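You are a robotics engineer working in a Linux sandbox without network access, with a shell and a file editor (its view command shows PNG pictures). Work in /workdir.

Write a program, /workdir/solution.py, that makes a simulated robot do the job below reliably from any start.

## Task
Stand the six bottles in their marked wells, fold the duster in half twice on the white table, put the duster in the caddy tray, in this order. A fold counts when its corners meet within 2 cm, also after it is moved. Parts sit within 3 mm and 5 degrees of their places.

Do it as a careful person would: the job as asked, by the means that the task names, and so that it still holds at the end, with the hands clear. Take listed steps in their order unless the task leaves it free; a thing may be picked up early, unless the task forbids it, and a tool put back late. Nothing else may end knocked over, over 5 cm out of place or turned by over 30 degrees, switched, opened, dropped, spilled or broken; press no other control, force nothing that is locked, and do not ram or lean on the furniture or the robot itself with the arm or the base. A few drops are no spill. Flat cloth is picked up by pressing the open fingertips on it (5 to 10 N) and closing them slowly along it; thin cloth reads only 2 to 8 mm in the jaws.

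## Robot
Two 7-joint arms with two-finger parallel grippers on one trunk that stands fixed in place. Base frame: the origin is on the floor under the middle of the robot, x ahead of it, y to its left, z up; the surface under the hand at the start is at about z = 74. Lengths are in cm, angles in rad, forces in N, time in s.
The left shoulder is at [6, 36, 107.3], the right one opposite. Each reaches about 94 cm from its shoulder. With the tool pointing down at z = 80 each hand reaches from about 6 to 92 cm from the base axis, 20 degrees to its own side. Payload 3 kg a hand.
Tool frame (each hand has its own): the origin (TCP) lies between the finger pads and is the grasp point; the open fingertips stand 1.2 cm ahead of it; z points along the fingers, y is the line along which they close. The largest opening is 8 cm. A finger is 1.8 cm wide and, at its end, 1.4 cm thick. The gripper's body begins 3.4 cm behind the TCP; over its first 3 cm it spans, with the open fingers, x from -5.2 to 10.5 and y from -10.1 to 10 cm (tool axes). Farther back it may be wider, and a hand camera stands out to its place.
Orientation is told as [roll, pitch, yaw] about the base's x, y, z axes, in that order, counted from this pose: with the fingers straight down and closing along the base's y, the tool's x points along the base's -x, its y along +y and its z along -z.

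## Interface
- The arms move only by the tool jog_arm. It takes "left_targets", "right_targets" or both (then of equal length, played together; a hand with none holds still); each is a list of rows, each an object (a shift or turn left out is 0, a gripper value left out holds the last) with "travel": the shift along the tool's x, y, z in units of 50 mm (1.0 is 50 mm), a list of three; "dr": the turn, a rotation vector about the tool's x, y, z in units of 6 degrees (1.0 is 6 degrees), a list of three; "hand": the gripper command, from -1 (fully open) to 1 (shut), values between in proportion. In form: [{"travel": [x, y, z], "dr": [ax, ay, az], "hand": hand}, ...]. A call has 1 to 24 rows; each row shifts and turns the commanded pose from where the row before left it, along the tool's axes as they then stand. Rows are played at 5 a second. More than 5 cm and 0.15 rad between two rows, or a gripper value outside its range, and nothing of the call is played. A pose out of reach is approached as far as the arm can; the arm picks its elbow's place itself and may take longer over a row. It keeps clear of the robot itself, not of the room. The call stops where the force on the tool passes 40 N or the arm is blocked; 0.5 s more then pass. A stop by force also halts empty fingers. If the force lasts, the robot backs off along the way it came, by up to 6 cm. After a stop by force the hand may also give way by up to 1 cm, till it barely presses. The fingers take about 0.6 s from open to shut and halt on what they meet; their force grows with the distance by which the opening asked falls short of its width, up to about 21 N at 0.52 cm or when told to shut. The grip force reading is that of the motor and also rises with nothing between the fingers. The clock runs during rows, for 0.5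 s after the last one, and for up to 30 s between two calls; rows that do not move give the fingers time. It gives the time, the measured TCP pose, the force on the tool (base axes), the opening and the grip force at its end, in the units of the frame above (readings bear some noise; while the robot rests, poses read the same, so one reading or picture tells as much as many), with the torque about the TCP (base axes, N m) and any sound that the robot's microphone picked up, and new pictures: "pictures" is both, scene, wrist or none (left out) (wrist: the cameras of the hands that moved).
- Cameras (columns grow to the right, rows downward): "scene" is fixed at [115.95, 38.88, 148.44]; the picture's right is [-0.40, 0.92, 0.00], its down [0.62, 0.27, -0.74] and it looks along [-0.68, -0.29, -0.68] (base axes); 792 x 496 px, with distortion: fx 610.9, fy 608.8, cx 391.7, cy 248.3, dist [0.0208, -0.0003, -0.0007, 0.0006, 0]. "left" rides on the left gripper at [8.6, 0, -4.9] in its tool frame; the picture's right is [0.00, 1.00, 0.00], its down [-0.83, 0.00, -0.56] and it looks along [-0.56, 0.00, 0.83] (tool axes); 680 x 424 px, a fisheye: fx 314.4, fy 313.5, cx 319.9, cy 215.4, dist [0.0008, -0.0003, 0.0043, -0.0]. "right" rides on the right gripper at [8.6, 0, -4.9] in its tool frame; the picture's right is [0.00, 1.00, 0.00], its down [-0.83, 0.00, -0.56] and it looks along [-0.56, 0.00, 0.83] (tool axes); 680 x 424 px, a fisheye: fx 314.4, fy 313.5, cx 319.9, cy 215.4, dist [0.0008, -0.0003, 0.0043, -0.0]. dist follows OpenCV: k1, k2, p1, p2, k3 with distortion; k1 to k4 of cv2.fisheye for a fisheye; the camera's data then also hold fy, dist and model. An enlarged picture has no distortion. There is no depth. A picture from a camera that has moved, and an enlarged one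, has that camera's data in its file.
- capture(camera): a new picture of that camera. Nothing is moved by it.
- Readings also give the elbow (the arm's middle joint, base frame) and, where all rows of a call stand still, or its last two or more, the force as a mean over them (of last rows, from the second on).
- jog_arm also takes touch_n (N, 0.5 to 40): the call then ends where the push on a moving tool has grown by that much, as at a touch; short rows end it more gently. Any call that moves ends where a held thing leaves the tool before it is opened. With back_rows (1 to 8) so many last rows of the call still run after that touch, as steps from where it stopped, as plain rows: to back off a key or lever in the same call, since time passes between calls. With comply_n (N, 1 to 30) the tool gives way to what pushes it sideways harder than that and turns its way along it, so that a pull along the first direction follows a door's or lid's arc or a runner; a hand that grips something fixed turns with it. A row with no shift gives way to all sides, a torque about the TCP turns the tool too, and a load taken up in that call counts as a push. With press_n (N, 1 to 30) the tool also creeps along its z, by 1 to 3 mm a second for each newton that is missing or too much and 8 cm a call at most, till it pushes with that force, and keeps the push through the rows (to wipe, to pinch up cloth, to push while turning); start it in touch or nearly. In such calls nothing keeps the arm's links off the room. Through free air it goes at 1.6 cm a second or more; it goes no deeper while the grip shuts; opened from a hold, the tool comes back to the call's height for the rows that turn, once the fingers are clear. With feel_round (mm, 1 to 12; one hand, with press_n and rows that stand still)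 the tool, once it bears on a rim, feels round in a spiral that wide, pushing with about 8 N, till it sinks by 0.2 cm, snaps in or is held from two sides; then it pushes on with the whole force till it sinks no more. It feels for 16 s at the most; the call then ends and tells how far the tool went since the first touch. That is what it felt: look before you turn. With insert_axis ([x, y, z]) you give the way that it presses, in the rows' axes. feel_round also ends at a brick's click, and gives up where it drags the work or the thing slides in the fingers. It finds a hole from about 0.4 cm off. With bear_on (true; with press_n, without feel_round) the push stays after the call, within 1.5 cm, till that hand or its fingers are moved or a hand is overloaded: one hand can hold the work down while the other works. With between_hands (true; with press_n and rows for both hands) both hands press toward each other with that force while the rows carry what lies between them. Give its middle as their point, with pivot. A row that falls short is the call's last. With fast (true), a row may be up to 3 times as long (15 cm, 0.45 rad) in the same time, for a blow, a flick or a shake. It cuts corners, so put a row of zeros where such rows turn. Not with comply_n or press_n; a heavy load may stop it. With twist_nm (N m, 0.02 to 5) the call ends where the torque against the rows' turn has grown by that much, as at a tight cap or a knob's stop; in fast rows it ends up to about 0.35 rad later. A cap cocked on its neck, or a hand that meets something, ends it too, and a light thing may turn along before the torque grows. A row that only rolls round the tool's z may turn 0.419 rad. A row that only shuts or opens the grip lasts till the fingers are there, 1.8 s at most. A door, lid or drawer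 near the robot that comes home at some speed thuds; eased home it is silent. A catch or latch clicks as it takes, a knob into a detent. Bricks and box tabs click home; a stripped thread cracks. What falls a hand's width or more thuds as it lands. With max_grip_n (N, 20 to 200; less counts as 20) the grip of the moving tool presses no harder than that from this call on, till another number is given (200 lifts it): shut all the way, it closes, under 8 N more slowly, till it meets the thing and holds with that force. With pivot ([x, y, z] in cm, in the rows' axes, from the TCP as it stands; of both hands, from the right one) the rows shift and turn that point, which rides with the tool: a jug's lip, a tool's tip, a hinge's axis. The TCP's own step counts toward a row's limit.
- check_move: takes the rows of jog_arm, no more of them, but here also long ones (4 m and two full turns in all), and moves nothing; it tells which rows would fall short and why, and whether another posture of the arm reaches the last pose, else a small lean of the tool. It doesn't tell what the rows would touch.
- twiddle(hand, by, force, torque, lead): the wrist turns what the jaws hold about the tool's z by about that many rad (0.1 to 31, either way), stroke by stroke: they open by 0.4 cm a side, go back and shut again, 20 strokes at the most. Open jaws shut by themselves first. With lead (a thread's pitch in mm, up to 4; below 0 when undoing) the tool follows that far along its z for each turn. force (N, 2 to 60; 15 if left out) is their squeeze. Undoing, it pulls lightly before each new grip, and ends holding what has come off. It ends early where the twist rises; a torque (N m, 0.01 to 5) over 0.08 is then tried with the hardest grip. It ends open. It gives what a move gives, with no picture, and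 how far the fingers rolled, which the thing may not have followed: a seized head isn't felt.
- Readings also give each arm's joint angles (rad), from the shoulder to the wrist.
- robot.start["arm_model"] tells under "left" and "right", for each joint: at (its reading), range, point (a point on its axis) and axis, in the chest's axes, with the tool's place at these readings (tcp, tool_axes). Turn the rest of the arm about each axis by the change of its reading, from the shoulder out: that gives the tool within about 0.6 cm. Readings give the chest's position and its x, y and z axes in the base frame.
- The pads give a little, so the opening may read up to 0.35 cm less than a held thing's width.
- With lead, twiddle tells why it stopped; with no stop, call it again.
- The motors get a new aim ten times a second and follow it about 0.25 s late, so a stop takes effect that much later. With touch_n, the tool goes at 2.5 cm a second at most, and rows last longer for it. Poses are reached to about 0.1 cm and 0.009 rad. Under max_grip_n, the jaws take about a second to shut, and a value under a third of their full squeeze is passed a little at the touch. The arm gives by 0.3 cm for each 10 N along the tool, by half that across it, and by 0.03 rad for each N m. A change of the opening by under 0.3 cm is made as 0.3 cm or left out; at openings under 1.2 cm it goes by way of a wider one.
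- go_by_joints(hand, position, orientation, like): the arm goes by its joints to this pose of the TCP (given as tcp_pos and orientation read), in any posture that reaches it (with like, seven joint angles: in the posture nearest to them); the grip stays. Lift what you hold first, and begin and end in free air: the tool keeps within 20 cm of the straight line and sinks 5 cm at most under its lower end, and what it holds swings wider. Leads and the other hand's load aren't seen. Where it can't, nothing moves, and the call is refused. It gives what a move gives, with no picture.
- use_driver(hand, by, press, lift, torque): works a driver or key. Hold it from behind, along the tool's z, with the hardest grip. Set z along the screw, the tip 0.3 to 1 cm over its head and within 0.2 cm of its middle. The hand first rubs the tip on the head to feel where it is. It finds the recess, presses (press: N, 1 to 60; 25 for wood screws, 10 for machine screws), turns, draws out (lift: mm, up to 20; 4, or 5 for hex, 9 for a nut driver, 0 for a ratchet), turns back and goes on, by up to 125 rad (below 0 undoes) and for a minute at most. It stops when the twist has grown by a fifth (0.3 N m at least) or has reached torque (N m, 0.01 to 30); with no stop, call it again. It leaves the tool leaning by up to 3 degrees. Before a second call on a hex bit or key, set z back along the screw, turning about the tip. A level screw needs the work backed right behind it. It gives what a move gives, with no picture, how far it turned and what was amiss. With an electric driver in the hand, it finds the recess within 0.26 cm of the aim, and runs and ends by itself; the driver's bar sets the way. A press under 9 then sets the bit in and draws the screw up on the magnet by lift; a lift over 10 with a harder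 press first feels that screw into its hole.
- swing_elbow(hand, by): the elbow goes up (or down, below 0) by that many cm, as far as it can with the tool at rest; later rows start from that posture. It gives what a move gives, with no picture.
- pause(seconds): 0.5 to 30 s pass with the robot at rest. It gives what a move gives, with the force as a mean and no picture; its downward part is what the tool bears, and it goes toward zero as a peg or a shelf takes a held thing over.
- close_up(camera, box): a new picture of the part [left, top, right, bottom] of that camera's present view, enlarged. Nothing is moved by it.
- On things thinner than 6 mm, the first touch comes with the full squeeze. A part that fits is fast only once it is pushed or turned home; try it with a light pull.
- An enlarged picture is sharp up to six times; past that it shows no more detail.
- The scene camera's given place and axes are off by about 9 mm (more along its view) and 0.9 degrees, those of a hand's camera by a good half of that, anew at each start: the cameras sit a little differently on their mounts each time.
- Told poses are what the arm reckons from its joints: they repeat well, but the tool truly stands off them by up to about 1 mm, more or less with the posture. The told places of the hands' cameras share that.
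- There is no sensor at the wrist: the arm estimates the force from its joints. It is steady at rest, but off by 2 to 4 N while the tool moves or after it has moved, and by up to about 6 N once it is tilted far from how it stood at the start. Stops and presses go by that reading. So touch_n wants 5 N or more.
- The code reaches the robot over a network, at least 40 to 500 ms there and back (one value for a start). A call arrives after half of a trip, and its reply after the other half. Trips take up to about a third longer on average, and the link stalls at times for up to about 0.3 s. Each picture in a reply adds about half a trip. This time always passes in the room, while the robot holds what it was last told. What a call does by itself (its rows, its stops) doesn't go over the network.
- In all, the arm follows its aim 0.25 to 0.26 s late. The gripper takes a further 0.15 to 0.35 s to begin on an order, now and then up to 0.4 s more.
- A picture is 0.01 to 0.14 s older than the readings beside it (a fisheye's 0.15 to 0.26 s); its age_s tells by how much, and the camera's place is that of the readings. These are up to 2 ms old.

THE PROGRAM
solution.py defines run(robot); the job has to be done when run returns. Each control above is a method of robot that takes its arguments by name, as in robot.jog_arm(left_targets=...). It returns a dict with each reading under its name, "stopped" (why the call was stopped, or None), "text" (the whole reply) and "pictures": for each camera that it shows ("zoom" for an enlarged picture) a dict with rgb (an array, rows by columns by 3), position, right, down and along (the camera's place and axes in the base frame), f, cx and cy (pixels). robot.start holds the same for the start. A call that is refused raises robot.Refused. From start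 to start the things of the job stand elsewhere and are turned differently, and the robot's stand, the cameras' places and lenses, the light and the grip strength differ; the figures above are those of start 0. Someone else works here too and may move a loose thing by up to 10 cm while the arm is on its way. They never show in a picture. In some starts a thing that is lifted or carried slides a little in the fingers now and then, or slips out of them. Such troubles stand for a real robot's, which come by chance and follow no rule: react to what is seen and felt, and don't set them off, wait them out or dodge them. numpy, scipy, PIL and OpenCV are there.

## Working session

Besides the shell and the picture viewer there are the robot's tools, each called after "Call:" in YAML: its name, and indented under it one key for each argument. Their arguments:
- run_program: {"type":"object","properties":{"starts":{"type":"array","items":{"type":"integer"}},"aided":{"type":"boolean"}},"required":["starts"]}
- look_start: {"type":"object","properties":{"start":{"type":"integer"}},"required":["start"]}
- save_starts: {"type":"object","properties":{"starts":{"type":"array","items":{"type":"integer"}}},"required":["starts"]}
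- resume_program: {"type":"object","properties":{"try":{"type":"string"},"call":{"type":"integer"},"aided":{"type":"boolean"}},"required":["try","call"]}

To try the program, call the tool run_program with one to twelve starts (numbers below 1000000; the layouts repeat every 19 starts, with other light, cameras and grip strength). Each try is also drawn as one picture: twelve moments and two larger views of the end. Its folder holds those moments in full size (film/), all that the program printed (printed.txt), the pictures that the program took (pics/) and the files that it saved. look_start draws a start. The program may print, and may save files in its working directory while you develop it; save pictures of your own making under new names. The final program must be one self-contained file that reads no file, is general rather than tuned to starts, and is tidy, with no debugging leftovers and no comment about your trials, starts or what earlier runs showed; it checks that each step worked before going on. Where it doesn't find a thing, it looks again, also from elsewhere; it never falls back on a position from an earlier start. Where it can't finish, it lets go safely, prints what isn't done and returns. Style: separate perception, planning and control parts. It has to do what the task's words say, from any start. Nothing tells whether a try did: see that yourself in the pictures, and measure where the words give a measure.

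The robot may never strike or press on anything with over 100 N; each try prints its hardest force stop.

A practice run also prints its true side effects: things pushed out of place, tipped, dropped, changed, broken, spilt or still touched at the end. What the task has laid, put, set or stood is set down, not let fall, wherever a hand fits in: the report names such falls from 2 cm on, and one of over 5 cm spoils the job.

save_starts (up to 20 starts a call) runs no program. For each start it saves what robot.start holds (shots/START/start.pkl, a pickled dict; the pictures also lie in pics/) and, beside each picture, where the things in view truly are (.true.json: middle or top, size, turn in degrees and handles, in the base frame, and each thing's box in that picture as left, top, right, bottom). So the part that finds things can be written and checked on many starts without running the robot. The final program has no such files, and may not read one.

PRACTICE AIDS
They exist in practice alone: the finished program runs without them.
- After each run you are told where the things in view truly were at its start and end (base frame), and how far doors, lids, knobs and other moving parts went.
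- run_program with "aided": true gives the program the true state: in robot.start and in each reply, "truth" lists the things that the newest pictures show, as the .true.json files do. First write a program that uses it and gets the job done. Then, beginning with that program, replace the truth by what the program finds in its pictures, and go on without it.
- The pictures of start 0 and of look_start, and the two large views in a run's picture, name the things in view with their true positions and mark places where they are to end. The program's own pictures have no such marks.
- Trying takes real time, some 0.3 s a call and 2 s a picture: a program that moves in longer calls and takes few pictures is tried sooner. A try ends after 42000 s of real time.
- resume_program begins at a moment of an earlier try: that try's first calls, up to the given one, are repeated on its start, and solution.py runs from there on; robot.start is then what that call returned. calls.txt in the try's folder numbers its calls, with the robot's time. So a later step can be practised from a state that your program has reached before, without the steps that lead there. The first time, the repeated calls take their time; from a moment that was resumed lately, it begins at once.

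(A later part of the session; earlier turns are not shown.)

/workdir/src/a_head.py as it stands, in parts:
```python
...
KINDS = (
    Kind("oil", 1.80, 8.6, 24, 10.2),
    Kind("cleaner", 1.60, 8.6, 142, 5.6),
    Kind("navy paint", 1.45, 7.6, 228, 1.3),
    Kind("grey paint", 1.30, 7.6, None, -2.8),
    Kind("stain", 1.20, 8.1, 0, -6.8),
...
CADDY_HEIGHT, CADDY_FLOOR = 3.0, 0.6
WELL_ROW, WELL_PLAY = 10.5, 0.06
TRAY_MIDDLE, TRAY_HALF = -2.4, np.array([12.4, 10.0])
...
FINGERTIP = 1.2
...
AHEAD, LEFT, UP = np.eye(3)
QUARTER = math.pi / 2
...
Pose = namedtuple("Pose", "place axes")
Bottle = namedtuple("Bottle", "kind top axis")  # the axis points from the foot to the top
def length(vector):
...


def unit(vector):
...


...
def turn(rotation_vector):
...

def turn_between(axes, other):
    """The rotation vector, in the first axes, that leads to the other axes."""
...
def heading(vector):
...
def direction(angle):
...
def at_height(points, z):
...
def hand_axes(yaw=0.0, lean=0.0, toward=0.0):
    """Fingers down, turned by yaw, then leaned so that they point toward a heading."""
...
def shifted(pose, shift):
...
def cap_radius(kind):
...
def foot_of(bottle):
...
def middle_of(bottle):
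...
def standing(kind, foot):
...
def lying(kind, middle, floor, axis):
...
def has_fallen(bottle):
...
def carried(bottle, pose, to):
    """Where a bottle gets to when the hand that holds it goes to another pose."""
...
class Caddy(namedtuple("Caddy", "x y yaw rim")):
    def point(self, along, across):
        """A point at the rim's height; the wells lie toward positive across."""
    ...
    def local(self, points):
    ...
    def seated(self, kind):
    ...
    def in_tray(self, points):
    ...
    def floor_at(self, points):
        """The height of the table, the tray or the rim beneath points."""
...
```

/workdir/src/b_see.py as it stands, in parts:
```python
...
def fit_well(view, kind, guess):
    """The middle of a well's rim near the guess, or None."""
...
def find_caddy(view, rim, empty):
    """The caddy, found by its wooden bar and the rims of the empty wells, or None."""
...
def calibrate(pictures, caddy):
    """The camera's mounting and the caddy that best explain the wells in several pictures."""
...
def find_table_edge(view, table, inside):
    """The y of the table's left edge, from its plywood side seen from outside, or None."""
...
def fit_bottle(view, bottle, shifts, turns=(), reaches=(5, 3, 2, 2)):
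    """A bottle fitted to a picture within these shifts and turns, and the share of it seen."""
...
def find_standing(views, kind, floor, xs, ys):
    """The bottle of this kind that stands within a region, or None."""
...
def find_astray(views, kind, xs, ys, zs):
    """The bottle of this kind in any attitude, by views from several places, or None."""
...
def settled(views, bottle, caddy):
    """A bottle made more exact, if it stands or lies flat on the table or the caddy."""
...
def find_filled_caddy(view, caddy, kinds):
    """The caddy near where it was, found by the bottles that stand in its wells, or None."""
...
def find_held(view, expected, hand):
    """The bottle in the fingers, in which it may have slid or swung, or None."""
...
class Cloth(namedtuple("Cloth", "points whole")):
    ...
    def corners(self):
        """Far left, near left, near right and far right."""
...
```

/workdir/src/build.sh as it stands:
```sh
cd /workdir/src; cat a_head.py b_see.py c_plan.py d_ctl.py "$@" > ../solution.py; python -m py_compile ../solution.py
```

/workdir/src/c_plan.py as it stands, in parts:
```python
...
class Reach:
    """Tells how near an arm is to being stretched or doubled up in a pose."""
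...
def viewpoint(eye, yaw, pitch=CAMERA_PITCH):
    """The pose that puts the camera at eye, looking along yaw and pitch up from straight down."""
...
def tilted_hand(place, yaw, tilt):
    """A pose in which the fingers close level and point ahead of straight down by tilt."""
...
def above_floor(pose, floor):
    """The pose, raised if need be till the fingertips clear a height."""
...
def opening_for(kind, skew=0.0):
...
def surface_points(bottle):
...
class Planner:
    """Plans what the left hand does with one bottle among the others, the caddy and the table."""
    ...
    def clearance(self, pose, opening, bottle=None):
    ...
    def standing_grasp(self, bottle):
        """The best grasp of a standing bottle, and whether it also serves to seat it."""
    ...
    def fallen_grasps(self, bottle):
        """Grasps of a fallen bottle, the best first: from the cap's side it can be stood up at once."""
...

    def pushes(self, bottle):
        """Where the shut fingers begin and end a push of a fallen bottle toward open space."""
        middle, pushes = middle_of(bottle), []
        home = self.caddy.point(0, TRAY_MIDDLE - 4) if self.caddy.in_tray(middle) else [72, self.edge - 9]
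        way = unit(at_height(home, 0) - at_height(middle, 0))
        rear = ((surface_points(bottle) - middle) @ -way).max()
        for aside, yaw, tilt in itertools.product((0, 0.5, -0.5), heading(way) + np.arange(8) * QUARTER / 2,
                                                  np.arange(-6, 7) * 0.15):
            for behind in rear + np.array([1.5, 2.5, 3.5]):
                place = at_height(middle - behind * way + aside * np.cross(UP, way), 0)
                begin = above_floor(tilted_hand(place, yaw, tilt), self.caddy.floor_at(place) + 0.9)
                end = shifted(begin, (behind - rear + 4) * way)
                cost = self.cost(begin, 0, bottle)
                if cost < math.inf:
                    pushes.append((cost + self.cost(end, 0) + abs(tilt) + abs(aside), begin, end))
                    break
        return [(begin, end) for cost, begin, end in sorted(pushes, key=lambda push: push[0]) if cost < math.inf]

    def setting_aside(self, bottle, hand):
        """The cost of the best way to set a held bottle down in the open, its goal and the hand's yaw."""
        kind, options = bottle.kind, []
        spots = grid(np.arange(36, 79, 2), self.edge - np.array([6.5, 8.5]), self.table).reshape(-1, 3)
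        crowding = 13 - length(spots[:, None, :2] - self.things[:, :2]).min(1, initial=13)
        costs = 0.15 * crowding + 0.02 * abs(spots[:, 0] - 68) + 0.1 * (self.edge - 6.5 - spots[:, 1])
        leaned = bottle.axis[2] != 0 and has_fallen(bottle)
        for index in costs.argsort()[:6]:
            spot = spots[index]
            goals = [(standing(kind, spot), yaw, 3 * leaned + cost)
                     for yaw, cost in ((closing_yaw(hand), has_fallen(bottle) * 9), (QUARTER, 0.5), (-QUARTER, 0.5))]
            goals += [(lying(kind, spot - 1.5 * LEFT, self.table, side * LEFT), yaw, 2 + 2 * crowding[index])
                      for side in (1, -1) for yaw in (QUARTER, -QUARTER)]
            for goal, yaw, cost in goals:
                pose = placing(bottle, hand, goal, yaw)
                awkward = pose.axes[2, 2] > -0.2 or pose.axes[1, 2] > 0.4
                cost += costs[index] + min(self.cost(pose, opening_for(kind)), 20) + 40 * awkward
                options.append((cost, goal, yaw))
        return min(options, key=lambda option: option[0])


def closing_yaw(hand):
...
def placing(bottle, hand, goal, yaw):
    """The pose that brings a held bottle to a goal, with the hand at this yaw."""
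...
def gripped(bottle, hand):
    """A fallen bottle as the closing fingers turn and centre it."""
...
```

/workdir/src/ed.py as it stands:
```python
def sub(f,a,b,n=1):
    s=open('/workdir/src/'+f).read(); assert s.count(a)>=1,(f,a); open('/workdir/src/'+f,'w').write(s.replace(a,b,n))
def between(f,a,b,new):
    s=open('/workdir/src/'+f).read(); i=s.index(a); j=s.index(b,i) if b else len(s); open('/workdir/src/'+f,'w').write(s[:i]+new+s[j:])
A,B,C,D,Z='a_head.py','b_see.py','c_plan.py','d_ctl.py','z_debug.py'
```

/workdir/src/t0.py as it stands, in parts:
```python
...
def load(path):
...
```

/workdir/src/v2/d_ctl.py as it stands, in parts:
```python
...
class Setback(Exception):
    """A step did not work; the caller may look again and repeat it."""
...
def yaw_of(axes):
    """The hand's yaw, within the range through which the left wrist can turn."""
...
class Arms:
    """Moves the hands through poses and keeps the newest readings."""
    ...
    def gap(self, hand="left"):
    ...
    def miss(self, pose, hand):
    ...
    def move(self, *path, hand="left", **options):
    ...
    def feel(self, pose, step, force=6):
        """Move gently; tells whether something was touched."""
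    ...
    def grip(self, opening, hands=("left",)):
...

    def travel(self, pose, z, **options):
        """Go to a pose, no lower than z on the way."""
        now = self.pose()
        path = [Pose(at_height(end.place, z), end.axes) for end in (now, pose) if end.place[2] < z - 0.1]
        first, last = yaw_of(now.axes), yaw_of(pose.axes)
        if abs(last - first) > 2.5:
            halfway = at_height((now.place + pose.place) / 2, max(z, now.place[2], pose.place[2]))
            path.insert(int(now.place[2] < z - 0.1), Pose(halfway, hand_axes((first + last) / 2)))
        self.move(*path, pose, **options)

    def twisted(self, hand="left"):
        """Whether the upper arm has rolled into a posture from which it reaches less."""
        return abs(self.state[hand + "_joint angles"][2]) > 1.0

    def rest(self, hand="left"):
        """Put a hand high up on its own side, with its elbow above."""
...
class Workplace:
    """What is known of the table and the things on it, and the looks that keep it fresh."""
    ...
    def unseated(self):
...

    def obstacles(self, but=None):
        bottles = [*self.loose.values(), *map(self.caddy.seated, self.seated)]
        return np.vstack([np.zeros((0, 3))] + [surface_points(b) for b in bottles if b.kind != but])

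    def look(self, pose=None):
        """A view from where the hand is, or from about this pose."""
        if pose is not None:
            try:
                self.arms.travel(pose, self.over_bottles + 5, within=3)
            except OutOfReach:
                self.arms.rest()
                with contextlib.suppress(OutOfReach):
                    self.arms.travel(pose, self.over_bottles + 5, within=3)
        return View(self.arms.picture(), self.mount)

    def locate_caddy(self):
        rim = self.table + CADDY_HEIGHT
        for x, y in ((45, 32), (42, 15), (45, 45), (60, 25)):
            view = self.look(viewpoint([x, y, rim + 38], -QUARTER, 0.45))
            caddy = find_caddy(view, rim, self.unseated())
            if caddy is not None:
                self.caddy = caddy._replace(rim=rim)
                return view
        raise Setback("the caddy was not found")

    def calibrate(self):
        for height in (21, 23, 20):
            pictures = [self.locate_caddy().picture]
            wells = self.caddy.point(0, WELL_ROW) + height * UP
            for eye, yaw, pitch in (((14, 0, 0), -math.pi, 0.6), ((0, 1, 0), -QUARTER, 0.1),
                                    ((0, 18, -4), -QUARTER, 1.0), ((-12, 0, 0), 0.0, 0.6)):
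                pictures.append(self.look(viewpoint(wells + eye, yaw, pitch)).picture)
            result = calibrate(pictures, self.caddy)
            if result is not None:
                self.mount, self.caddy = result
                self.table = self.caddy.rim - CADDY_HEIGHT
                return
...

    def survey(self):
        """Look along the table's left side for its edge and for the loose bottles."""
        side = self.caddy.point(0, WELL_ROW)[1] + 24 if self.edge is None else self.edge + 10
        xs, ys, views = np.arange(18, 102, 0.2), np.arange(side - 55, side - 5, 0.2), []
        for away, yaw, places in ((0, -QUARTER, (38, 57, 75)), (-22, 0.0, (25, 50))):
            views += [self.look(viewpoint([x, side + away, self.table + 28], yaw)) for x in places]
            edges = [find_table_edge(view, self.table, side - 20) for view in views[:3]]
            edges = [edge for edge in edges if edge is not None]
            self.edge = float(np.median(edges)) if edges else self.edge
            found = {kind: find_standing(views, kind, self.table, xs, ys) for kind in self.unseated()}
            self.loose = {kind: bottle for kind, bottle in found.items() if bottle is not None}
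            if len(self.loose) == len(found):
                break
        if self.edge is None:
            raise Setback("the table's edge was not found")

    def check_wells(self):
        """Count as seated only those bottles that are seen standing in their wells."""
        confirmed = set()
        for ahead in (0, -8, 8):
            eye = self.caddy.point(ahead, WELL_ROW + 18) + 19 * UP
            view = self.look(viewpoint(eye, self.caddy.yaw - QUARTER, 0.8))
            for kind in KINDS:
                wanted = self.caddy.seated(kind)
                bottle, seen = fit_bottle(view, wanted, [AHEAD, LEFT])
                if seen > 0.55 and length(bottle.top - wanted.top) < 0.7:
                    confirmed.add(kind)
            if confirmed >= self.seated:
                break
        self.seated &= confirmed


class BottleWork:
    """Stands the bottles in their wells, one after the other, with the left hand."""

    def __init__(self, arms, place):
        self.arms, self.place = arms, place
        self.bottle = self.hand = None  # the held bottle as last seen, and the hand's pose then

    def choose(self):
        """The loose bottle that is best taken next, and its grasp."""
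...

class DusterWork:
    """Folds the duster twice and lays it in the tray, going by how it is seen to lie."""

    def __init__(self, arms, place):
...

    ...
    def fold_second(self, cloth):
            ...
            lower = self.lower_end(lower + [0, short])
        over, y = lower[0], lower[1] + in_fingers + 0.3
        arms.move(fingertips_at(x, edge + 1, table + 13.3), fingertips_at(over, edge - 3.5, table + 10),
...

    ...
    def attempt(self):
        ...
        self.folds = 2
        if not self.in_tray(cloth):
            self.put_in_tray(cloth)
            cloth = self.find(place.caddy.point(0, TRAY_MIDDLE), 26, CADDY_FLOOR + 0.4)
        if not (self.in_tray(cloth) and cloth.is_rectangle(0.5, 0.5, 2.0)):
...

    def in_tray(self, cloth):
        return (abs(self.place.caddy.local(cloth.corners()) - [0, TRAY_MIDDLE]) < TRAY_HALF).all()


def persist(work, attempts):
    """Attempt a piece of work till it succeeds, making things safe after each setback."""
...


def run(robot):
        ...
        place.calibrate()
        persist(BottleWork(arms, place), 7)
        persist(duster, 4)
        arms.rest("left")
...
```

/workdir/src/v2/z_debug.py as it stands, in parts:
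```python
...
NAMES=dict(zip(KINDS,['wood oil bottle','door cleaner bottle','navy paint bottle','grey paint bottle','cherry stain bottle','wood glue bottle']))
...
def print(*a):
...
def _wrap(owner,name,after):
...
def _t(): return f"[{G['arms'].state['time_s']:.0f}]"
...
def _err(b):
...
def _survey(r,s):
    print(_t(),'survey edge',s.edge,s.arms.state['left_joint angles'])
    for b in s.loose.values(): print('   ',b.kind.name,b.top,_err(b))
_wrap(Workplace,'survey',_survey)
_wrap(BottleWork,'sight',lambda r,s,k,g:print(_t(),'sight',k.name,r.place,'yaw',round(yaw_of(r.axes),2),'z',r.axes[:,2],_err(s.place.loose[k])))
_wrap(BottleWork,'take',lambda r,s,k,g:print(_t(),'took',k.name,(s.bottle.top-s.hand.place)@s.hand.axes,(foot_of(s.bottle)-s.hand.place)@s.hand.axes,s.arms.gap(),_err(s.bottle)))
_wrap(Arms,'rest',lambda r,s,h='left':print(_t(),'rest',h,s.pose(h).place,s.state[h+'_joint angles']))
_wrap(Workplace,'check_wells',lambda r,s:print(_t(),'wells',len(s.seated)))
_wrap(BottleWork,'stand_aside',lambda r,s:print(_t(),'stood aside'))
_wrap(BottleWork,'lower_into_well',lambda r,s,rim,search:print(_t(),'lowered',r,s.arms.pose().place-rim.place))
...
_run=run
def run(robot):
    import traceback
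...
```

```bash
cd /workdir/src && cat > e3.py <<'E'
from ed import *
between(D,'    def travel(self, pose, z','    def twisted','''    def route(self, pose, z):
        """Poses that lead to a pose, no lower than z on the way and round the way that the wrist turns."""
        now = self.pose()
        path = [Pose(at_height(end.place, z), end.axes) for end in (now, pose) if end.place[2] < z - 0.1]
        first, last = yaw_of(now.axes), yaw_of(pose.axes)
        if abs(last - first) > 2.0:
            height = max(z, now.place[2], pose.place[2])
            index = int(now.place[2] < z - 0.1)
            path[index:index] = [Pose(at_height(now.place + share * (pose.place - now.place), height),
                                      hand_axes(first + share * (last - first))) for share in (1 / 3, 2 / 3)]
        return [*path, pose]

    def travel(self, pose, z, **options):
        self.move(*self.route(pose, z), **options)

    def can_follow(self, path):
        rows = [{"travel": ((goal.place - now.place) @ now.axes / 5).tolist(),
                 "dr": (np.degrees(turn_between(now.axes, goal.axes)) / 6).tolist()}
                for now, goal in zip([self.pose(), *path], path)]
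        try:
            return "fall short" not in self.robot.check_move(left_targets=rows)["text"]
        except self.robot.Refused:
            return False

''')
between(D,'    def obstacles(self','    def look(self','''    def planner(self, kind):
        others = [*self.loose.values(), *map(self.caddy.seated, self.seated)]
        return Planner(self.reach, self.caddy, self.edge, [other for other in others if other.kind != kind])

''')
between(D,'    def locate_caddy(self)','    def calibrate(self)','''    def locate_caddy(self):
        rim, empty = self.table + CADDY_HEIGHT, self.unseated()
        if len(empty) < 3:
            return self.check_wells()
        for x, y in ((45, 32), (42, 15), (45, 45), (60, 25)):
            view = self.look(viewpoint([x, y, rim + 38], -QUARTER, 0.45))
            caddy = find_caddy(view, rim, empty)
            if caddy is not None:
                self.caddy = caddy._replace(rim=rim)
                return view
        raise Setback("the caddy was not found")

''')
between(D,'    def survey(self)','class DusterWork','''    def survey(self):
        """Look along the table's left side for its edge and for the bottles that are not seated."""
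        side = self.caddy.point(0, WELL_ROW)[1] + 24 if self.edge is None else self.edge + 10
        xs, ys, views = np.arange(18, 102, 0.2), np.arange(side - 55, side - 5, 0.2), []
        for yaw, eyes in ((-QUARTER, ((38, 0), (57, 0), (75, 0))), (0.0, ((25, -22), (55, -22), (28, -38)))):
            views += [self.look(viewpoint([x, side + y, self.table + 28], yaw)) for x, y in eyes]
            edges = [find_table_edge(view, self.table, side - 20) for view in views[:3]]
            edges = [edge for edge in edges if edge is not None]
            self.edge = float(np.median(edges)) if edges else self.edge
            found = {kind: find_standing(views, kind, self.table, xs, ys) for kind in self.unseated()}
            self.loose = {kind: bottle for kind, bottle in found.items() if bottle is not None}
            if not self.missing():
                break
        if self.edge is None:
            raise Setback("the table's edge was not found")
        if self.missing():
            self.check_wells()
        for kind in self.missing():
            self.search(views, kind, np.arange(18, 102, 0.3), np.arange(self.edge - 45, self.edge + 2, 0.3))

    def search(self, views, kind, xs, ys):
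        bottle = find_astray(views, kind, xs, ys, self.table + np.arange(1, 6, 0.35))
        if bottle is not None:
            self.loose[kind] = settled(views, bottle, self.caddy)

    def examine(self, kind):
        """Look closely, from three sides, for a bottle near where it was last seen."""
        x, y, _ = middle_of(self.loose.pop(kind))
        height, behind = 22, np.clip(x - 15, 30, 68)
        poses = [viewpoint([np.clip(x, 44, 67) + ahead, y + 8, self.table + height], -QUARTER, 0.4)
                 for ahead in (-9, 9)]
        poses.append(viewpoint([behind, y, self.table + height], 0.0, max(math.atan2(x - behind, height), 0.2)))
        span = np.arange(-13, 13, 0.3)
        self.search([self.look(pose) for pose in poses], kind, x + span, y + span)
        if kind not in self.loose:
            raise Setback(f"the {kind.name} bottle is no longer where it was")

    def check_wells(self):
        """See where the caddy now is and which bottles stand in its wells."""
        kinds, confirmed = [kind for kind in KINDS if kind not in self.loose], set()
        for ahead in (0, -8, 8):
            eye = self.caddy.point(ahead, WELL_ROW + 18) + 19 * UP
            view = self.look(viewpoint(eye, self.caddy.yaw - QUARTER, 0.8))
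            if len(self.seated) > 3:
                self.caddy = find_filled_caddy(view, self.caddy, self.seated) or self.caddy
            for kind in kinds:
                wanted = self.caddy.seated(kind)
                bottle, seen = fit_bottle(view, wanted, [AHEAD, LEFT])
                if seen > 0.55 and length(bottle.top - wanted.top) < 0.7:
                    confirmed.add(kind)
            if confirmed >= self.seated:
                break
        self.seated = confirmed


class BottleWork:
    """Stands the bottles in their wells, one after the other, with the left hand."""

    CARRYING_STEP = 2.5

    def __init__(self, arms, place):
        self.arms, self.place = arms, place
        self.bottle = self.hand = None  # the held bottle as last seen, and the hand's pose then

    def approach(self, pose):
        """The way to a point just short of a pose, along the fingers."""
        hover = shifted(pose, -7.2 * pose.axes[:, 2])
        return self.arms.route(hover, self.place.over_bottles + 10 * length(pose.axes[:2, 2]))

    def reach_in(self, pose):
        self.arms.move(shifted(pose, -5 * pose.axes[:, 2]))
        if self.arms.feel(pose, 0.5, force=8) and self.arms.miss(pose, "left") > 0.5:
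            raise Setback("the hand met something on its way to a bottle")

    def withdraw(self):
        pose = self.arms.pose()
        self.arms.move(shifted(pose, -7.2 * pose.axes[:, 2]), step=3, within=2)

    def sight(self, kind, grasp):
        """Look at a standing bottle and its neighbours from just above; the corrected grasp, or None."""
        place = self.place
        self.arms.move(*self.approach(grasp.pose), opening=grasp.opening)
        view, before = place.look(), place.loose[kind]
        xs, ys = (np.arange(-12, 12, 0.15) + middle for middle in before.top[:2])
        bottle = find_standing([view], kind, foot_of(before)[2], xs[70:90], ys[70:90])
        if bottle is None:
            place.examine(kind)
            return None
        place.loose[kind] = bottle
        for other in set(place.loose) - {kind}:
            neighbour = find_standing([view], other, place.table, xs, ys)
            if neighbour is not None and other.hue is not None and not has_fallen(place.loose[other]):
                place.loose[other] = neighbour
        pose = shifted(grasp.pose, bottle.top - before.top)
        return pose if place.planner(kind).clearance(pose, grasp.opening) > 0.1 else None

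    def holds(self, kind):
        """Whether the fingers are shut on the bottle's body or cap."""
        return 2 * cap_radius(kind) - 0.5 < self.arms.gap() < 2 * kind.radius + 0.1

    def take(self, kind, pose):
        """Grasp a bottle and note how it then sits in the fingers."""
        arms, place = self.arms, self.place
        self.reach_in(pose)
        arms.grip(0)
        if not self.holds(kind):
            raise Setback(f"the fingers missed the {kind.name} bottle")
        self.bottle, self.hand = place.loose.pop(kind), arms.pose()
        if has_fallen(self.bottle):
            self.bottle = gripped(self.bottle, self.hand)
            return
        bottle, seen = fit_bottle(place.look(), self.bottle, [AHEAD, LEFT],
                                  [0.05 * AHEAD, 0.05 * LEFT], (10, 5, 2, 2))
        if seen > 0.5:
            self.bottle = bottle

    def holding(self, goal, yaw, above=0.0):
        return shifted(placing(self.bottle, self.hand, goal, yaw), above * UP)

    def carry(self, goal, yaw):
        """Carry the bottle to above a goal, high enough to clear the others if it slides."""
        pose = self.holding(goal, yaw, self.place.over_bottles - surface_points(goal)[:, 2].min())
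        self.arms.travel(pose, pose.place[2], step=self.CARRYING_STEP)

    def inspect(self):
        """See how the bottle now sits in the fingers; returns the view."""
        view, hand, kind = self.place.look(), self.arms.pose(), self.bottle.kind
        bottle = find_held(view, carried(self.bottle, self.hand, hand), hand)
        if bottle is None or not self.holds(kind):
            raise Setback(f"the {kind.name} bottle is not properly in the fingers")
        self.bottle, self.hand = bottle, hand
        return view

    def let_go(self):
        self.arms.grip(opening_for(self.bottle.kind))
        self.bottle = None
        self.withdraw()

    def set_aside(self):
        """Stand or lay the held bottle on a free spot, where it is easily taken anew."""
        arms, place, kind = self.arms, self.place, self.bottle.kind
        _, goal, yaw = place.planner(kind).setting_aside(self.bottle, self.hand)
        self.carry(goal, yaw)
        arms.move(self.holding(goal, yaw, 3.5), step=self.CARRYING_STEP)
        if not has_fallen(self.bottle):
            with contextlib.suppress(Setback):
                self.inspect()
        if not arms.feel(self.holding(goal, yaw, 0.6), 0.5):
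            arms.feel(self.holding(goal, yaw, -1.5), 0.15)
        self.let_go()
        place.loose[kind] = goal
        arms.rest()

    def lower_into_well(self, rim, search):
        """Lower the bottle till it stands in the well, trying a little aside if it meets the rim."""
        arms, depth = self.arms, CADDY_HEIGHT - CADDY_FLOOR
        for aside in (0 * UP, AHEAD, -AHEAD, LEFT, -LEFT):
            aim = shifted(rim, search * aside)
            arms.move(shifted(aim, 1.0 * UP), step=2)
            touched = any(arms.feel(shifted(aim, height * UP), 0.2) for height in (0.6, 0.3, -depth - 0.7))
            sunk = aim.place[2] - arms.pose().place[2]
            if touched and sunk > depth - 0.8:
                return self.holds(self.bottle.kind)
            if abs(sunk) > 0.4:
                break
        return False

    def insert(self):
        """Carry the held bottle to its well and stand it there."""
        place, kind = self.place, self.bottle.kind
        for attempt in range(4):
            caddy = place.caddy
            self.carry(standing(kind, caddy.well(kind) + 5.5 * direction(caddy.yaw)), caddy.yaw)
            well = fit_well(self.inspect(), kind, caddy.well(kind))
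            if well is None:
                place.locate_caddy()
                continue
            place.caddy = caddy = Caddy(*(caddy.point(0, 0) + well - caddy.well(kind))[:2], caddy.yaw, caddy.rim)
            if place.planner(kind).clearance(self.holding(caddy.seated(kind), caddy.yaw), opening_for(kind)) < 0.05:
                raise Setback(f"the {kind.name} bottle has shifted too much in the fingers")
            self.carry(standing(kind, well), caddy.yaw)
            if self.lower_into_well(self.holding(standing(kind, well), caddy.yaw), 0.12 + 0.05 * attempt):
                place.seated.add(kind)
                return self.let_go()
        raise Setback(f"the {kind.name} bottle does not go into its well")

    def move_standing(self):
        """Seat the standing bottle that is best taken next, or bring it nearer; False if there is none."""
        options = []
        for kind, bottle in self.place.loose.items():
            if not has_fallen(bottle):
                grasp, seats_it = self.place.planner(kind).standing_grasp(bottle)
                options.append((grasp.cost + 1.5 * kind.height + 0.01 * bottle.top[0], kind, grasp, seats_it))
        cost, kind, grasp, seats_it = min(options, key=lambda option: option[0], default=[math.inf] * 4)
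        if cost == math.inf:
            return False
        pose = self.sight(kind, grasp)
        if pose is not None:
            self.take(kind, pose)
            self.insert() if seats_it else self.set_aside()
        return True

    def rescue_grasp(self, kind):
        """A grasp by which a fallen bottle can be taken and set aside, or None."""
        bottle, planner = self.place.loose[kind], self.place.planner(kind)
        for grasp in planner.fallen_grasps(bottle)[:12] if has_fallen(bottle) else []:
            if (planner.setting_aside(gripped(bottle, grasp.pose), grasp.pose)[0] < 7
                    and self.arms.can_follow([*self.approach(grasp.pose), grasp.pose])):
                return grasp
        return None

    def pick_up(self, kind):
        """Stand a fallen bottle up, or lay it where that can be done; False if it can't be taken."""
        if self.rescue_grasp(kind) is None:
            return False
        self.place.examine(kind)
        grasp = self.rescue_grasp(kind)
        if grasp is not None:
            self.arms.move(*self.approach(grasp.pose), opening=grasp.opening)
            self.take(kind, grasp.pose)
            self.set_aside()
        return True

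    def nudge(self, kind):
        """Push a fallen bottle a little toward where it can be taken; False if that can't be done."""
        arms, place = self.arms, self.place
        place.examine(kind)
        if not has_fallen(place.loose[kind]) or self.rescue_grasp(kind) is not None:
            return True
        for begin, end in place.planner(kind).pushes(place.loose[kind])[:12]:
            if arms.can_follow([*self.approach(begin), begin, end]):
                arms.move(*self.approach(begin), opening=0)
                self.reach_in(begin)
                arms.feel(end, 0.4, force=10)
                self.withdraw()
                place.loose[kind] = place.loose[kind]._replace(top=place.loose[kind].top + (end.place - begin.place) / 2)
                return True
        return False

    def recover(self):
        """Set down what is still held and take the hand away."""
        if self.bottle is not None and self.holds(self.bottle.kind):
            self.set_aside()
        self.bottle = None
        self.arms.grip(max(self.arms.gap(), 4))
        self.arms.rest()

    def attempt(self):
        arms, place = self.arms, self.place
        place.survey()
        for _ in range(5 * len(KINDS)):
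            if arms.twisted():
                arms.rest()
            fallen = [kind for kind, bottle in place.loose.items() if has_fallen(bottle)]
            if not (any(map(self.pick_up, fallen)) or self.move_standing() or any(map(self.nudge, fallen))):
                break
        place.check_wells()
        for kind in place.unseated():
            raise Setback(f"the {kind.name} bottle " + ("can't be grasped" if kind in place.loose else "was not found"))


''')
sub(D,'''    def planner(self''','''    def missing(self):
        return [kind for kind in self.unseated() if kind not in self.loose]

    def planner(self''')
sub(D,'lower[1] + in_fingers + 0.3','lower[1] + in_fingers + 1.0')
sub(D,'''        if not self.in_tray(cloth):
            self.put''','''        if not self.in_tray(cloth):
            place.check_wells()
            self.put''')
sub(D,'''        return (abs(self.place.caddy.local(cloth.corners()) - [0, TRAY_MIDDLE]) < TRAY_HALF).all()''','''        return self.place.caddy.in_tray(cloth.corners()).all()''')
between(D,'def persist','def run(','''def persist(work):
    """Attempt a piece of work till it succeeds, making things safe after each setback."""
    reasons = []
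    while True:
        try:
            return work.attempt()
        except Setback as setback:
            print("Setback:", setback)
            reasons.append(str(setback))
            work.recover()
            if len(reasons) >= 12 or reasons.count(str(setback)) >= 4:
                raise


''')
sub(D,'persist(BottleWork(arms, place), 7)','persist(BottleWork(arms, place))')
sub(D,'persist(duster, 4)','persist(duster)')
# debug hooks
sub(Z,"""print(_t(),'sight',k.name,r.place,'yaw',round(yaw_of(r.axes),2),'z',r.axes[:,2],_err(s.place.loose[k])))""","""print(_t(),'sight',k.name,r and (r.place,'yaw',round(yaw_of(r.axes),2),'z',r.axes[:,2]),_err(s.place.loose[k])))
_wrap(Workplace,'examine',lambda r,s,k:print(_t(),'examined',k.name,middle_of(s.loose[k]),s.loose[k].axis,_err(s.loose[k])))
_wrap(BottleWork,'rescue_grasp',lambda r,s,k:print(_t(),'rescue',k.name,r and (round(r.cost,1),r.pose.place,round(yaw_of(r.pose.axes),2),r.pose.axes[:,2],round(r.opening,1))))
_wrap(BottleWork,'nudge',lambda r,s,k:print(_t(),'nudged',r,s.arms.pose().place,s.arms.pose().axes[:,2],round(yaw_of(s.arms.pose().axes),2)))
_wrap(Arms,'can_follow',lambda r,s,p:r or print(_t(),'  cannot follow',p[-1].place,round(yaw_of(p[-1].axes),2),p[-1].axes[:,2]))""")
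sub(Z,"""_wrap(BottleWork,'stand_aside',lambda r,s:print(_t(),'stood aside'))""","""_wrap(BottleWork,'set_aside',lambda r,s:print(_t(),'set aside',middle_of(list(s.place.loose.values())[-1]),list(s.place.loose.values())[-1].axis))""")
sub(Z,"print('   ',b.kind.name,b.top,_err(b))","print('   ',b.kind.name,middle_of(b),b.axis,_err(b))")
sub(Z,"print(_t(),'wells',len(s.seated))","print(_t(),'wells',len(s.seated),np.array(s.caddy))")
E
python e3.py && sh build.sh z_debug.py && python t12.py && cat > t13.py <<'E'
from t9 import *
import time,pickle,json
d=pickle.load(open('../shots/0/start.pkl','rb')); R=Reach(d,'left'); print(R.along,R.aside,R.longest,R.shortest)
def desc(p): return f"{p.place} yaw {yaw_of(p.axes):.2f} z {p.axes[:,2]}"
for name,k,mid,ax,y0,seat in (('navy',2,(34.6,25.1),(.24,.97,0),0,1),('cleaner',1,(90.4,13.9),(-.29,-.96,0),0,1),('glue',5,(49,23.2),(-1,-.08,0),5,1),('glue',5,(40,22.7),(-1,0,0),5,1),('oil',0,(40,18.5),(1,0,0),0,1),('stain',4,(65,20),(1,.5,0),0,1),('stain',4,(40,21),(0,-1,0),0,1),('stain',4,(40,21),(0,1,0),0,1),('grey',3,(88,22),(1,0,0),0,1),('grey',3,(88,22),(-1,0,0),0,1),('grey',3,(88,22),(0,1,0),0,1),('grey',3,(40,8),(1,0,0),0,1),('grey',3,(40,2),(1,1,0),0,1)):
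    c=Caddy(39.5,y0+3.3,0,77); kind=KINDS[k]; b=lying(kind,np.array(mid),c.floor_at(np.array([*mid,0])),unit(np.array(ax,float)))
    P=Planner(R,c,y0+28,[c.seated(o) for o in KINDS if o!=kind])
    t=time.time(); g=P.fallen_grasps(b); print(name,mid,ax,len(g),round(time.time()-t,1))
    for x in g[:1]:
        s=P.setting_aside(gripped(b,x.pose),x.pose); print('    ',round(x.cost,1),desc(x.pose),round(x.opening,1),'->',round(s[0],1),middle_of(s[1]),s[1].axis,desc(placing(gripped(b,x.pose),x.pose,s[1],s[2])))
    if not g:
        t=time.time(); p=P.pushes(b); print('    pushes',len(p),round(time.time()-t,1),p and (desc(p[0][0]),p[0][1].place))
for s in range(18):
    t=json.load(open(glob.glob(f'../shots/{s}/pics/*scene.true.json')[0])); t=t['things'] if isinstance(t,dict) else t; t={x['name']:x for x in t}
    c=t['care caddy']['centre']; y0=round(c[1]-3.3); c=Caddy(39.5,y0+3.3,0,77)
    loose={k:standing(k,at_height(t[n]['centre'],74)) for k,n in NAMES.items()}; seated=[]; out=[]; t0=time.time()
    while loose and len(out)<10:
        o=[]
        for k,b in loose.items():
            P=Planner(R,c,y0+28,[x for x in loose.values() if x.kind!=k]+[c.seated(x) for x in seated]); g,di=P.standing_grasp(b); o.append((g.cost+1.5*k.height+.01*b.top[0],k,g,di,P))
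        cost,k,g,di,P=min(o,key=lambda x:x[0])
        if cost==math.inf: out.append('STUCK'); break
        b=loose.pop(k); tilt=math.asin(g.pose.axes[:,2]@direction(closing_yaw(g.pose)))
        out.append(f"{k.name[:4]}:{g.cost:.1f}"+(f" d{b.top[2]-g.pose.place[2]:.1f}" if b.top[2]-g.pose.place[2]<2.7 else '')+(f" t{tilt:.2f}" if abs(tilt)>.01 else ''))
        if di: seated.append(k)
        else: sc,goal,yaw=P.setting_aside(b,g.pose); loose[k]=goal; out[-1]+=f' aside{sc:.1f}'+'L'*has_fallen(goal)
    print(s,y0,' | '.join(out),round(time.time()-t0))
E
python t13.py
```

```text
037_start2034 [array([ 38.,  38., 101.]), array([ 57.,  38., 101.]), array([ 75.,  38., 101.]), array([ 25.,  16., 101.]), array([ 50.,  16., 101.])]
8.87251353263855 (array([34.54, 25.03, 75.44]), array([ 0.25,  0.97, -0.03])) (34.7, 25.0)
[34.59 25.13 75.45] [0.24 0.97 0.  ]
   oil (array([49.62, 13.85, 78.82]), array([-0.  , -0.03,  1.  ]))
   cleaner None
   navy paint (array([34.54, 25.03, 75.44]), array([ 0.25,  0.97, -0.03]))
   grey paint (array([36.52, 13.77, 78.36]), array([0.  , 0.01, 1.  ]))
   stain (array([32.55, 13.77, 78.61]), array([0., 0., 1.]))
   glue (array([28.7 , 13.84, 78.84]), array([ 0.01, -0.  ,  1.  ]))
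Caddy(x=np.float64(39.37498373796375), y=np.float64(3.390070845492403), yaw=np.float64(0.0008830516794225006), rim=77)
037_start9513 [array([ 38.,  38., 102.]), array([ 57.,  38., 102.]), array([ 75.,  38., 102.]), array([ 25.,  16., 102.]), array([ 50.,  16., 102.])]
8.496494054794312 (array([90.31, 13.93, 75.52]), array([-0.28, -0.96,  0.01])) (90.3, 13.8)
[90.5  13.98 75.6 ] [-0.29 -0.96  0.  ]
   oil (array([49.59, 13.9 , 78.86]), array([-0.01, -0.02,  1.  ]))
   cleaner (array([90.31, 13.93, 75.52]), array([-0.28, -0.96,  0.01]))
   navy paint None
   grey paint None
   stain (array([32.65, 13.87, 78.61]), array([ 0., -0.,  1.]))
   glue (array([28.64, 13.84, 78.84]), array([ 0.01, -0.01,  1.  ]))
Caddy(x=np.float64(39.5399918455232), y=np.float64(3.4593669915366774), yaw=np.float64(0.007630102052300636), rim=77)
037_start19003 [array([ 38.,  44., 101.]), array([ 57.,  44., 101.]), array([ 75.,  44., 101.]), array([ 24.,  21., 101.]), array([ 49.,  21., 101.])]
10.108095645904541 (array([49.01, 23.32, 74.98]), array([-1. , -0.1,  0. ])) (49.1, 23.2)
[49.   23.26 75.05] [-1.   -0.07  0.  ]
   oil (array([48.51, 19.14, 78.75]), array([ 0.  , -0.02,  1.  ]))
   cleaner (array([44.03, 19.08, 78.87]), array([-0.01, -0.02,  1.  ]))
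   navy paint None
   grey paint None
   stain (array([31.63, 18.69, 78.6 ]), array([ 0.  , -0.01,  1.  ]))
   glue (array([49.01, 23.32, 74.98]), array([-1. , -0.1,  0. ]))
Caddy(x=np.float64(38.74454308002317), y=np.float64(8.392774690239643), yaw=np.float64(0.02889099130022573), rim=77)
20.692821 8.798080744675456 71.93559170116032 21.253917437231614
navy (34.6, 25.1) (0.24, 0.97, 0) 119 0.7
     0.4 [34.84 26.07 75.77] yaw -1.81 z [-0.1  -0.42 -0.9 ] 4.3 -> 2.0 [68.   20.   75.45] [0. 1. 0.] [68.   21.   75.77] yaw -1.57 z [ 0.   -0.43 -0.9 ]
cleaner (90.4, 13.9) (-0.29, -0.96, 0) 0 0.0
    pushes 0 0.1 []
glue (49, 23.2) (-1, -0.08, 0) 0 0.6
    pushes 3 1.6 ('[42.15 23.46 76.35] yaw 1.61 z [ 0.03 -0.78 -0.62]', array([48.65, 23.69, 76.35]))
glue (40, 22.7) (-1, 0, 0) 0 0.6
    pushes 0 1.5 []
oil (40, 18.5) (1, 0, 0) 0 0.6
    pushes 7 1.5 ('[32.17 18.88 76.37] yaw -1.56 z [ 0.01 -0.43 -0.9 ]', array([39.66, 18.99, 76.37]))
stain (65, 20) (1, 0.5, 0) 212 0.5
     0.3 [66.12 20.56 75.71] yaw -2.68 z [-0.26 -0.13 -0.96] 3.8 -> 2.0 [68.  20.  75.2] [0. 1. 0.] [68.   21.25 75.71] yaw -1.57 z [ 0.   -0.3  -0.96]
stain (40, 21) (0, -1, 0) 48 0.6
     1.5 [40.   23.25 75.5 ] yaw -1.57 z [ 0.  0. -1.] 3.8 -> 2.0 [68.  20.  75.2] [0. 1. 0.] [68.   17.75 75.5 ] yaw 1.57 z [ 0.  0. -1.]
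stain (40, 21) (0, 1, 0) 37 0.6
     0.3 [40.   22.25 75.71] yaw -1.57 z [ 0.   -0.3  -0.96] 3.8 -> 2.0 [68.  20.  75.2] [0. 1. 0.] [68.   21.25 75.71] yaw -1.57 z [ 0.   -0.3  -0.96]
grey (88, 22) (1, 0, 0) 88 0.2
     1.6 [86.   22.   75.62] yaw -3.14 z [ 0.15  0.   -0.99] 4.0 -> 2.0 [68.  20.  75.3] [0. 1. 0.] [68.   18.   75.62] yaw -1.57 z [ 0.    0.15 -0.99]
grey (88, 22) (-1, 0, 0) 73 0.2
     0.3 [87.   22.   75.71] yaw 0.00 z [ 0.3   0.   -0.96] 4.0 -> 2.0 [68.  20.  75.3] [0. 1. 0.] [68.   21.   75.71] yaw -1.57 z [ 0.   -0.3  -0.96]
grey (88, 22) (0, 1, 0) 16 0.1
     2.4 [88.   23.   75.77] yaw -0.97 z [ 0.25 -0.36 -0.9 ] 6.1 -> 2.0 [68.  20.  75.3] [0. 1. 0.] [68.   21.   75.77] yaw -1.57 z [ 0.   -0.43 -0.9 ]
grey (40, 8) (1, 0, 0) 0 0.7
    pushes 0 1.7 []
grey (40, 2) (1, 1, 0) 74 0.7
     2.5 [40.71  2.71 76.1 ] yaw 0.79 z [ 0.  0. -1.] 4.0 -> 2.0 [68.  20.  75.3] [0. 1. 0.] [68.  21.  75.5] yaw 1.57 z [ 0.  0. -1.]
0 0 navy:0.7 t-0.15 | stai:0.6 t-0.15 | glue:0.0 | oil:0.0 | clea:0.0 | grey:1.8 d2.1 t-0.15 0Traceback (most recent call last):
  File "/workdir/src/t13.py", line 26, in <module>
    else: sc,goal,yaw=P.setting_aside(b,g.pose); loose[k]=goal; out[-1]+=f' aside{sc:.1f}'+'L'*has_fallen(goal)
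                                                                                           ~~~^~~~~~~~~~~~~~~~~
TypeError: can't multiply sequence by non-int of type 'numpy.bool'
```

```bash
cd /workdir/src && cat > e4.py <<'E'
from ed import *
sub(C,"leaned = bottle.axis[2] != 0 and has_fallen(bottle)","leaned = abs(bottle.axis[2]) > 0.01 and has_fallen(bottle)")
between(C,'    def pushes(self','    def setting_aside','''    def pushes(self, bottle):
        """Where the shut fingers begin and end pushes of a fallen bottle toward open space, the best first."""
        middle, pushes = middle_of(bottle), []
        home = self.caddy.point(0, TRAY_MIDDLE - 4) if self.caddy.in_tray(middle) else [72, self.edge - 9]
        homeward = heading(home[:2] - middle[:2])
        for veer, lift, aside, quarters, tilt in itertools.product(
                (0, -1.2, 1.2), (0.9, 1.5 * bottle.kind.radius), (0, 0.4, -0.4), range(4), np.arange(-6, 7) * 0.15):
            way = direction(np.array(homeward + veer))
            if veer and (middle + 12 * way)[1] > self.edge - 4:
                continue
            axes = tilted_hand(middle, heading(way) + quarters * QUARTER, tilt).axes
            rear = ((middle - surface_points(bottle)) @ way).max()
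            for behind in np.array([1.0, 1.6, 2.4, 3.4]):
                tips = at_height(middle - (rear + behind) * way + aside * np.cross(UP, way), 0)
                begin = above_floor(Pose(tips - FINGERTIP * axes[:, 2], axes), self.caddy.floor_at(middle) + lift)
                cost = self.cost(begin, 0, bottle)
                if cost < math.inf:
                    end = shifted(begin, (behind + 4) * way)
                    pushes.append((cost + self.cost(end, 0) + abs(tilt) + abs(aside) + 4 * abs(veer) + 3 * lift, begin, end))
                    break
        return [(begin, end) for cost, begin, end in sorted(pushes, key=lambda push: push[0]) if cost < math.inf]

''')
E
python e4.py && sh build.sh z_debug.py && sed -i "s/'L'\*has_fallen(goal)/'L'*int(has_fallen(goal))/" t13.py && python t13.py
```

```text
20.692821 8.798080744675456 71.93559170116032 21.253917437231614
navy (34.6, 25.1) (0.24, 0.97, 0) 119 0.6
     0.4 [34.84 26.07 75.77] yaw -1.81 z [-0.1  -0.42 -0.9 ] 4.3 -> 0.5 [68.  21.5 77.8] [0. 0. 1.] [68.   21.82 78.8 ] yaw 1.57 z [-0.   -0.9  -0.43]
cleaner (90.4, 13.9) (-0.29, -0.96, 0) 0 0.0
    pushes 9 0.4 ('[92.09 13.43 77.85] yaw -3.41 z [ 0.75 -0.21 -0.62]', array([87.27, 14.77, 77.85]))
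glue (49, 23.2) (-1, -0.08, 0) 0 0.6
    pushes 23 3.8 ('[42.24 23.78 76.39] yaw 1.61 z [ 0.02 -0.68 -0.73]', array([48.64, 24.01, 76.39]))
glue (40, 22.7) (-1, 0, 0) 0 0.6
    pushes 13 3.8 ('[33.22 23.77 76.35] yaw 1.61 z [ 0.03 -0.78 -0.62]', array([39.61, 24.03, 76.35]))
oil (40, 18.5) (1, 0, 0) 0 0.6
    pushes 41 3.5 ('[32.27 18.9  76.37] yaw -1.56 z [ 0.01 -0.43 -0.9 ]', array([39.66, 19.02, 76.37]))
stain (65, 20) (1, 0.5, 0) 212 0.4
     0.3 [66.12 20.56 75.71] yaw -2.68 z [-0.26 -0.13 -0.96] 3.8 -> 0.5 [68.   21.5  78.05] [0. 0. 1.] [68.   22.01 79.3 ] yaw 1.57 z [-0.   -0.96 -0.3 ]
stain (40, 21) (0, -1, 0) 48 0.5
     1.5 [40.   23.25 75.5 ] yaw -1.57 z [ 0.  0. -1.] 3.8 -> 2.0 [68.  20.  75.2] [0. 1. 0.] [68.   17.75 75.5 ] yaw 1.57 z [ 0.  0. -1.]
stain (40, 21) (0, 1, 0) 37 0.5
     0.3 [40.   22.25 75.71] yaw -1.57 z [ 0.   -0.3  -0.96] 3.8 -> 0.5 [68.   21.5  78.05] [0. 0. 1.] [68.   22.01 79.3 ] yaw 1.57 z [-0.   -0.96 -0.3 ]
grey (88, 22) (1, 0, 0) 88 0.2
     1.6 [86.   22.   75.62] yaw -3.14 z [ 0.15  0.   -0.99] 4.0 -> 2.0 [68.  20.  75.3] [0. 1. 0.] [68.   18.   75.62] yaw -1.57 z [ 0.    0.15 -0.99]
grey (88, 22) (-1, 0, 0) 73 0.2
     0.3 [87.   22.   75.71] yaw 0.00 z [ 0.3   0.   -0.96] 4.0 -> 0.5 [68.  21.5 77.8] [0. 0. 1.] [68.   21.91 78.8 ] yaw 1.57 z [-0.   -0.96 -0.3 ]
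grey (88, 22) (0, 1, 0) 16 0.1
     2.4 [88.   23.   75.77] yaw -0.97 z [ 0.25 -0.36 -0.9 ] 6.1 -> 0.5 [68.  21.5 77.8] [0. 0. 1.] [68.   21.97 78.8 ] yaw 1.57 z [-0.   -0.9  -0.43]
grey (40, 8) (1, 0, 0) 0 0.7
    pushes 14 6.3 ('[40.08  9.7  78.05] yaw -1.62 z [ 0.03  0.56 -0.83]', array([39.85,  4.71, 78.05]))
grey (40, 2) (1, 1, 0) 74 0.7
     2.5 [40.71  2.71 76.1 ] yaw 0.79 z [ 0.  0. -1.] 4.0 -> 2.0 [68.  20.  75.3] [0. 1. 0.] [68.  21.  75.5] yaw 1.57 z [ 0.  0. -1.]
0 0 navy:0.7 t-0.15 | stai:0.6 t-0.15 | glue:0.0 | oil:0.0 | clea:0.0 | grey:1.8 d2.1 t-0.15 0
1 0 navy:0.7 d2.5 | grey:0.7 d2.5 | glue:0.0 | oil:0.0 | stai:1.0 d2.5 t-0.15 | clea:4.8 d2.5 t0.45 aside0.0 | clea:0.0 1
2 -10 glue:0.0 | navy:0.8 t-0.15 | oil:0.0 | clea:0.0 | stai:0.9 t-0.15 | grey:1.8 d2.1 t-0.15 0
3 5 navy:0.7 d2.5 | stai:0.6 t-0.15 | oil:0.0 | clea:0.0 | glue:1.3 d2.5 t-0.15 | grey:6.1 d2.5 t0.30 aside0.0 | grey:1.8 d2.1 t-0.15 0
4 5 navy:1.5 | stai:0.7 t-0.15 | oil:0.0 | clea:0.0 | glue:1.1 d2.5 t-0.15 | grey:6.1 d2.5 t0.30 aside0.0 | grey:1.8 d2.1 t-0.15 1
5 10 navy:0.8 t-0.15 | stai:0.8 t-0.15 | oil:0.0 | clea:0.0 | glue:2.7 d2.1 t-0.30 | grey:6.0 d2.5 t0.30 aside0.0 | grey:1.8 d2.1 t-0.15 0
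6 0 navy:0.7 t-0.15 | grey:1.1 d2.5 | oil:0.0 | stai:1.0 d2.5 t-0.15 | glue:0.4 | clea:0.1 0
7 -5 glue:0.0 | navy:0.0 | clea:0.0 | stai:0.6 t-0.15 | oil:0.2 | grey:1.8 d2.1 t-0.15 1
8 0 navy:0.0 | glue:0.0 | stai:0.6 t-0.15 | oil:0.0 | grey:2.1 d2.1 t-0.15 | clea:1.6 1
9 0 navy:0.0 | grey:1.1 d2.5 | glue:0.0 | clea:0.0 | oil:0.0 | stai:1.0 d2.5 t-0.15 0
10 0 navy:1.4 | stai:0.6 t-0.15 | glue:0.0 | oil:0.0 | clea:0.0 | grey:6.1 d2.5 t0.30 aside0.0 | grey:1.8 d2.1 t-0.15 1
11 -10 navy:0.0 | stai:0.6 t-0.15 | glue:0.0 | oil:0.0 | clea:0.0 | grey:7.0 t0.60 aside0.0 | grey:1.8 d2.1 t-0.15 1
12 -10 navy:1.5 d2.5 | stai:0.6 t-0.15 | glue:0.0 | clea:0.2 | oil:0.0 | grey:1.8 d2.1 t-0.15 0
13 0 navy:0.7 d2.5 | stai:0.0 | glue:0.2 | oil:0.0 | grey:1.8 d2.1 t-0.15 | clea:5.2 d2.5 t0.60 aside0.0 | clea:0.0 0
14 0 stai:0.0 | navy:0.8 t-0.15 | glue:0.0 | oil:0.0 | clea:0.0 | grey:6.5 d2.5 t0.45 aside0.0 | grey:1.8 d2.1 t-0.15 0
15 -10 grey:1.1 | glue:0.0 | navy:0.2 | oil:0.1 | clea:0.0 | stai:1.0 d2.5 t-0.15 1
16 -5 grey:0.1 | navy:0.7 d2.5 | stai:0.5 | glue:0.1 | oil:0.0 | clea:5.4 t0.75 aside0.0 | clea:0.0 0
17 -5 navy:0.0 | glue:0.0 | oil:0.0 | clea:0.0 | stai:0.7 t-0.15 | grey:1.8 d2.1 t-0.15 0
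```

```bash
cd /workdir/src && cat > x4.py <<'E'
def _run(robot):
    rng=np.random.default_rng(int(robot.start['pictures']['scene']['f']*1000))
    arms=Arms(robot); place=Workplace(arms); arms.rest('right'); place.calibrate()
    work=BottleWork(arms,place); insert=work.insert; drops=[]
    def dropping():
        kind=work.bottle.kind
        if len(drops)>=2 or kind in drops or rng.random()>0.25+0.15*len(place.seated): return insert()
        drops.append(kind)
        foot=foot_of(work.bottle); share=rng.choice([0,0,0.3,0.6,0.9]); spot=foot+share*(place.caddy.well(kind)+5.5*AHEAD-foot)
        spot[1]=min(spot[1],place.edge-7)
        yaw=closing_yaw(work.hand); work.carry(standing(kind,spot),yaw)
        axis=turn(0.5*direction(np.array(rng.uniform(0,6.28))))@UP
        z=rng.uniform(4.5,7) if place.caddy.well(KINDS[0])[0]+9<spot[0] or spot[1]>place.caddy.y+21 else 10.5
        goal=Bottle(kind,at_height(spot,place.table+z)+kind.height*axis,axis)
        arms.move(work.holding(goal,yaw),within=3); arms.grip(6)
        print(_t(),'DROP',kind.name,spot,axis,z)
        raise Setback('dropped %d'%len(drops))
    work.insert=dropping
    try: persist(work); print('Done')
    except Setback as s: print('Giving up',s)
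E
sh build.sh z_debug.py x4.py
```

```text
(no output)
```

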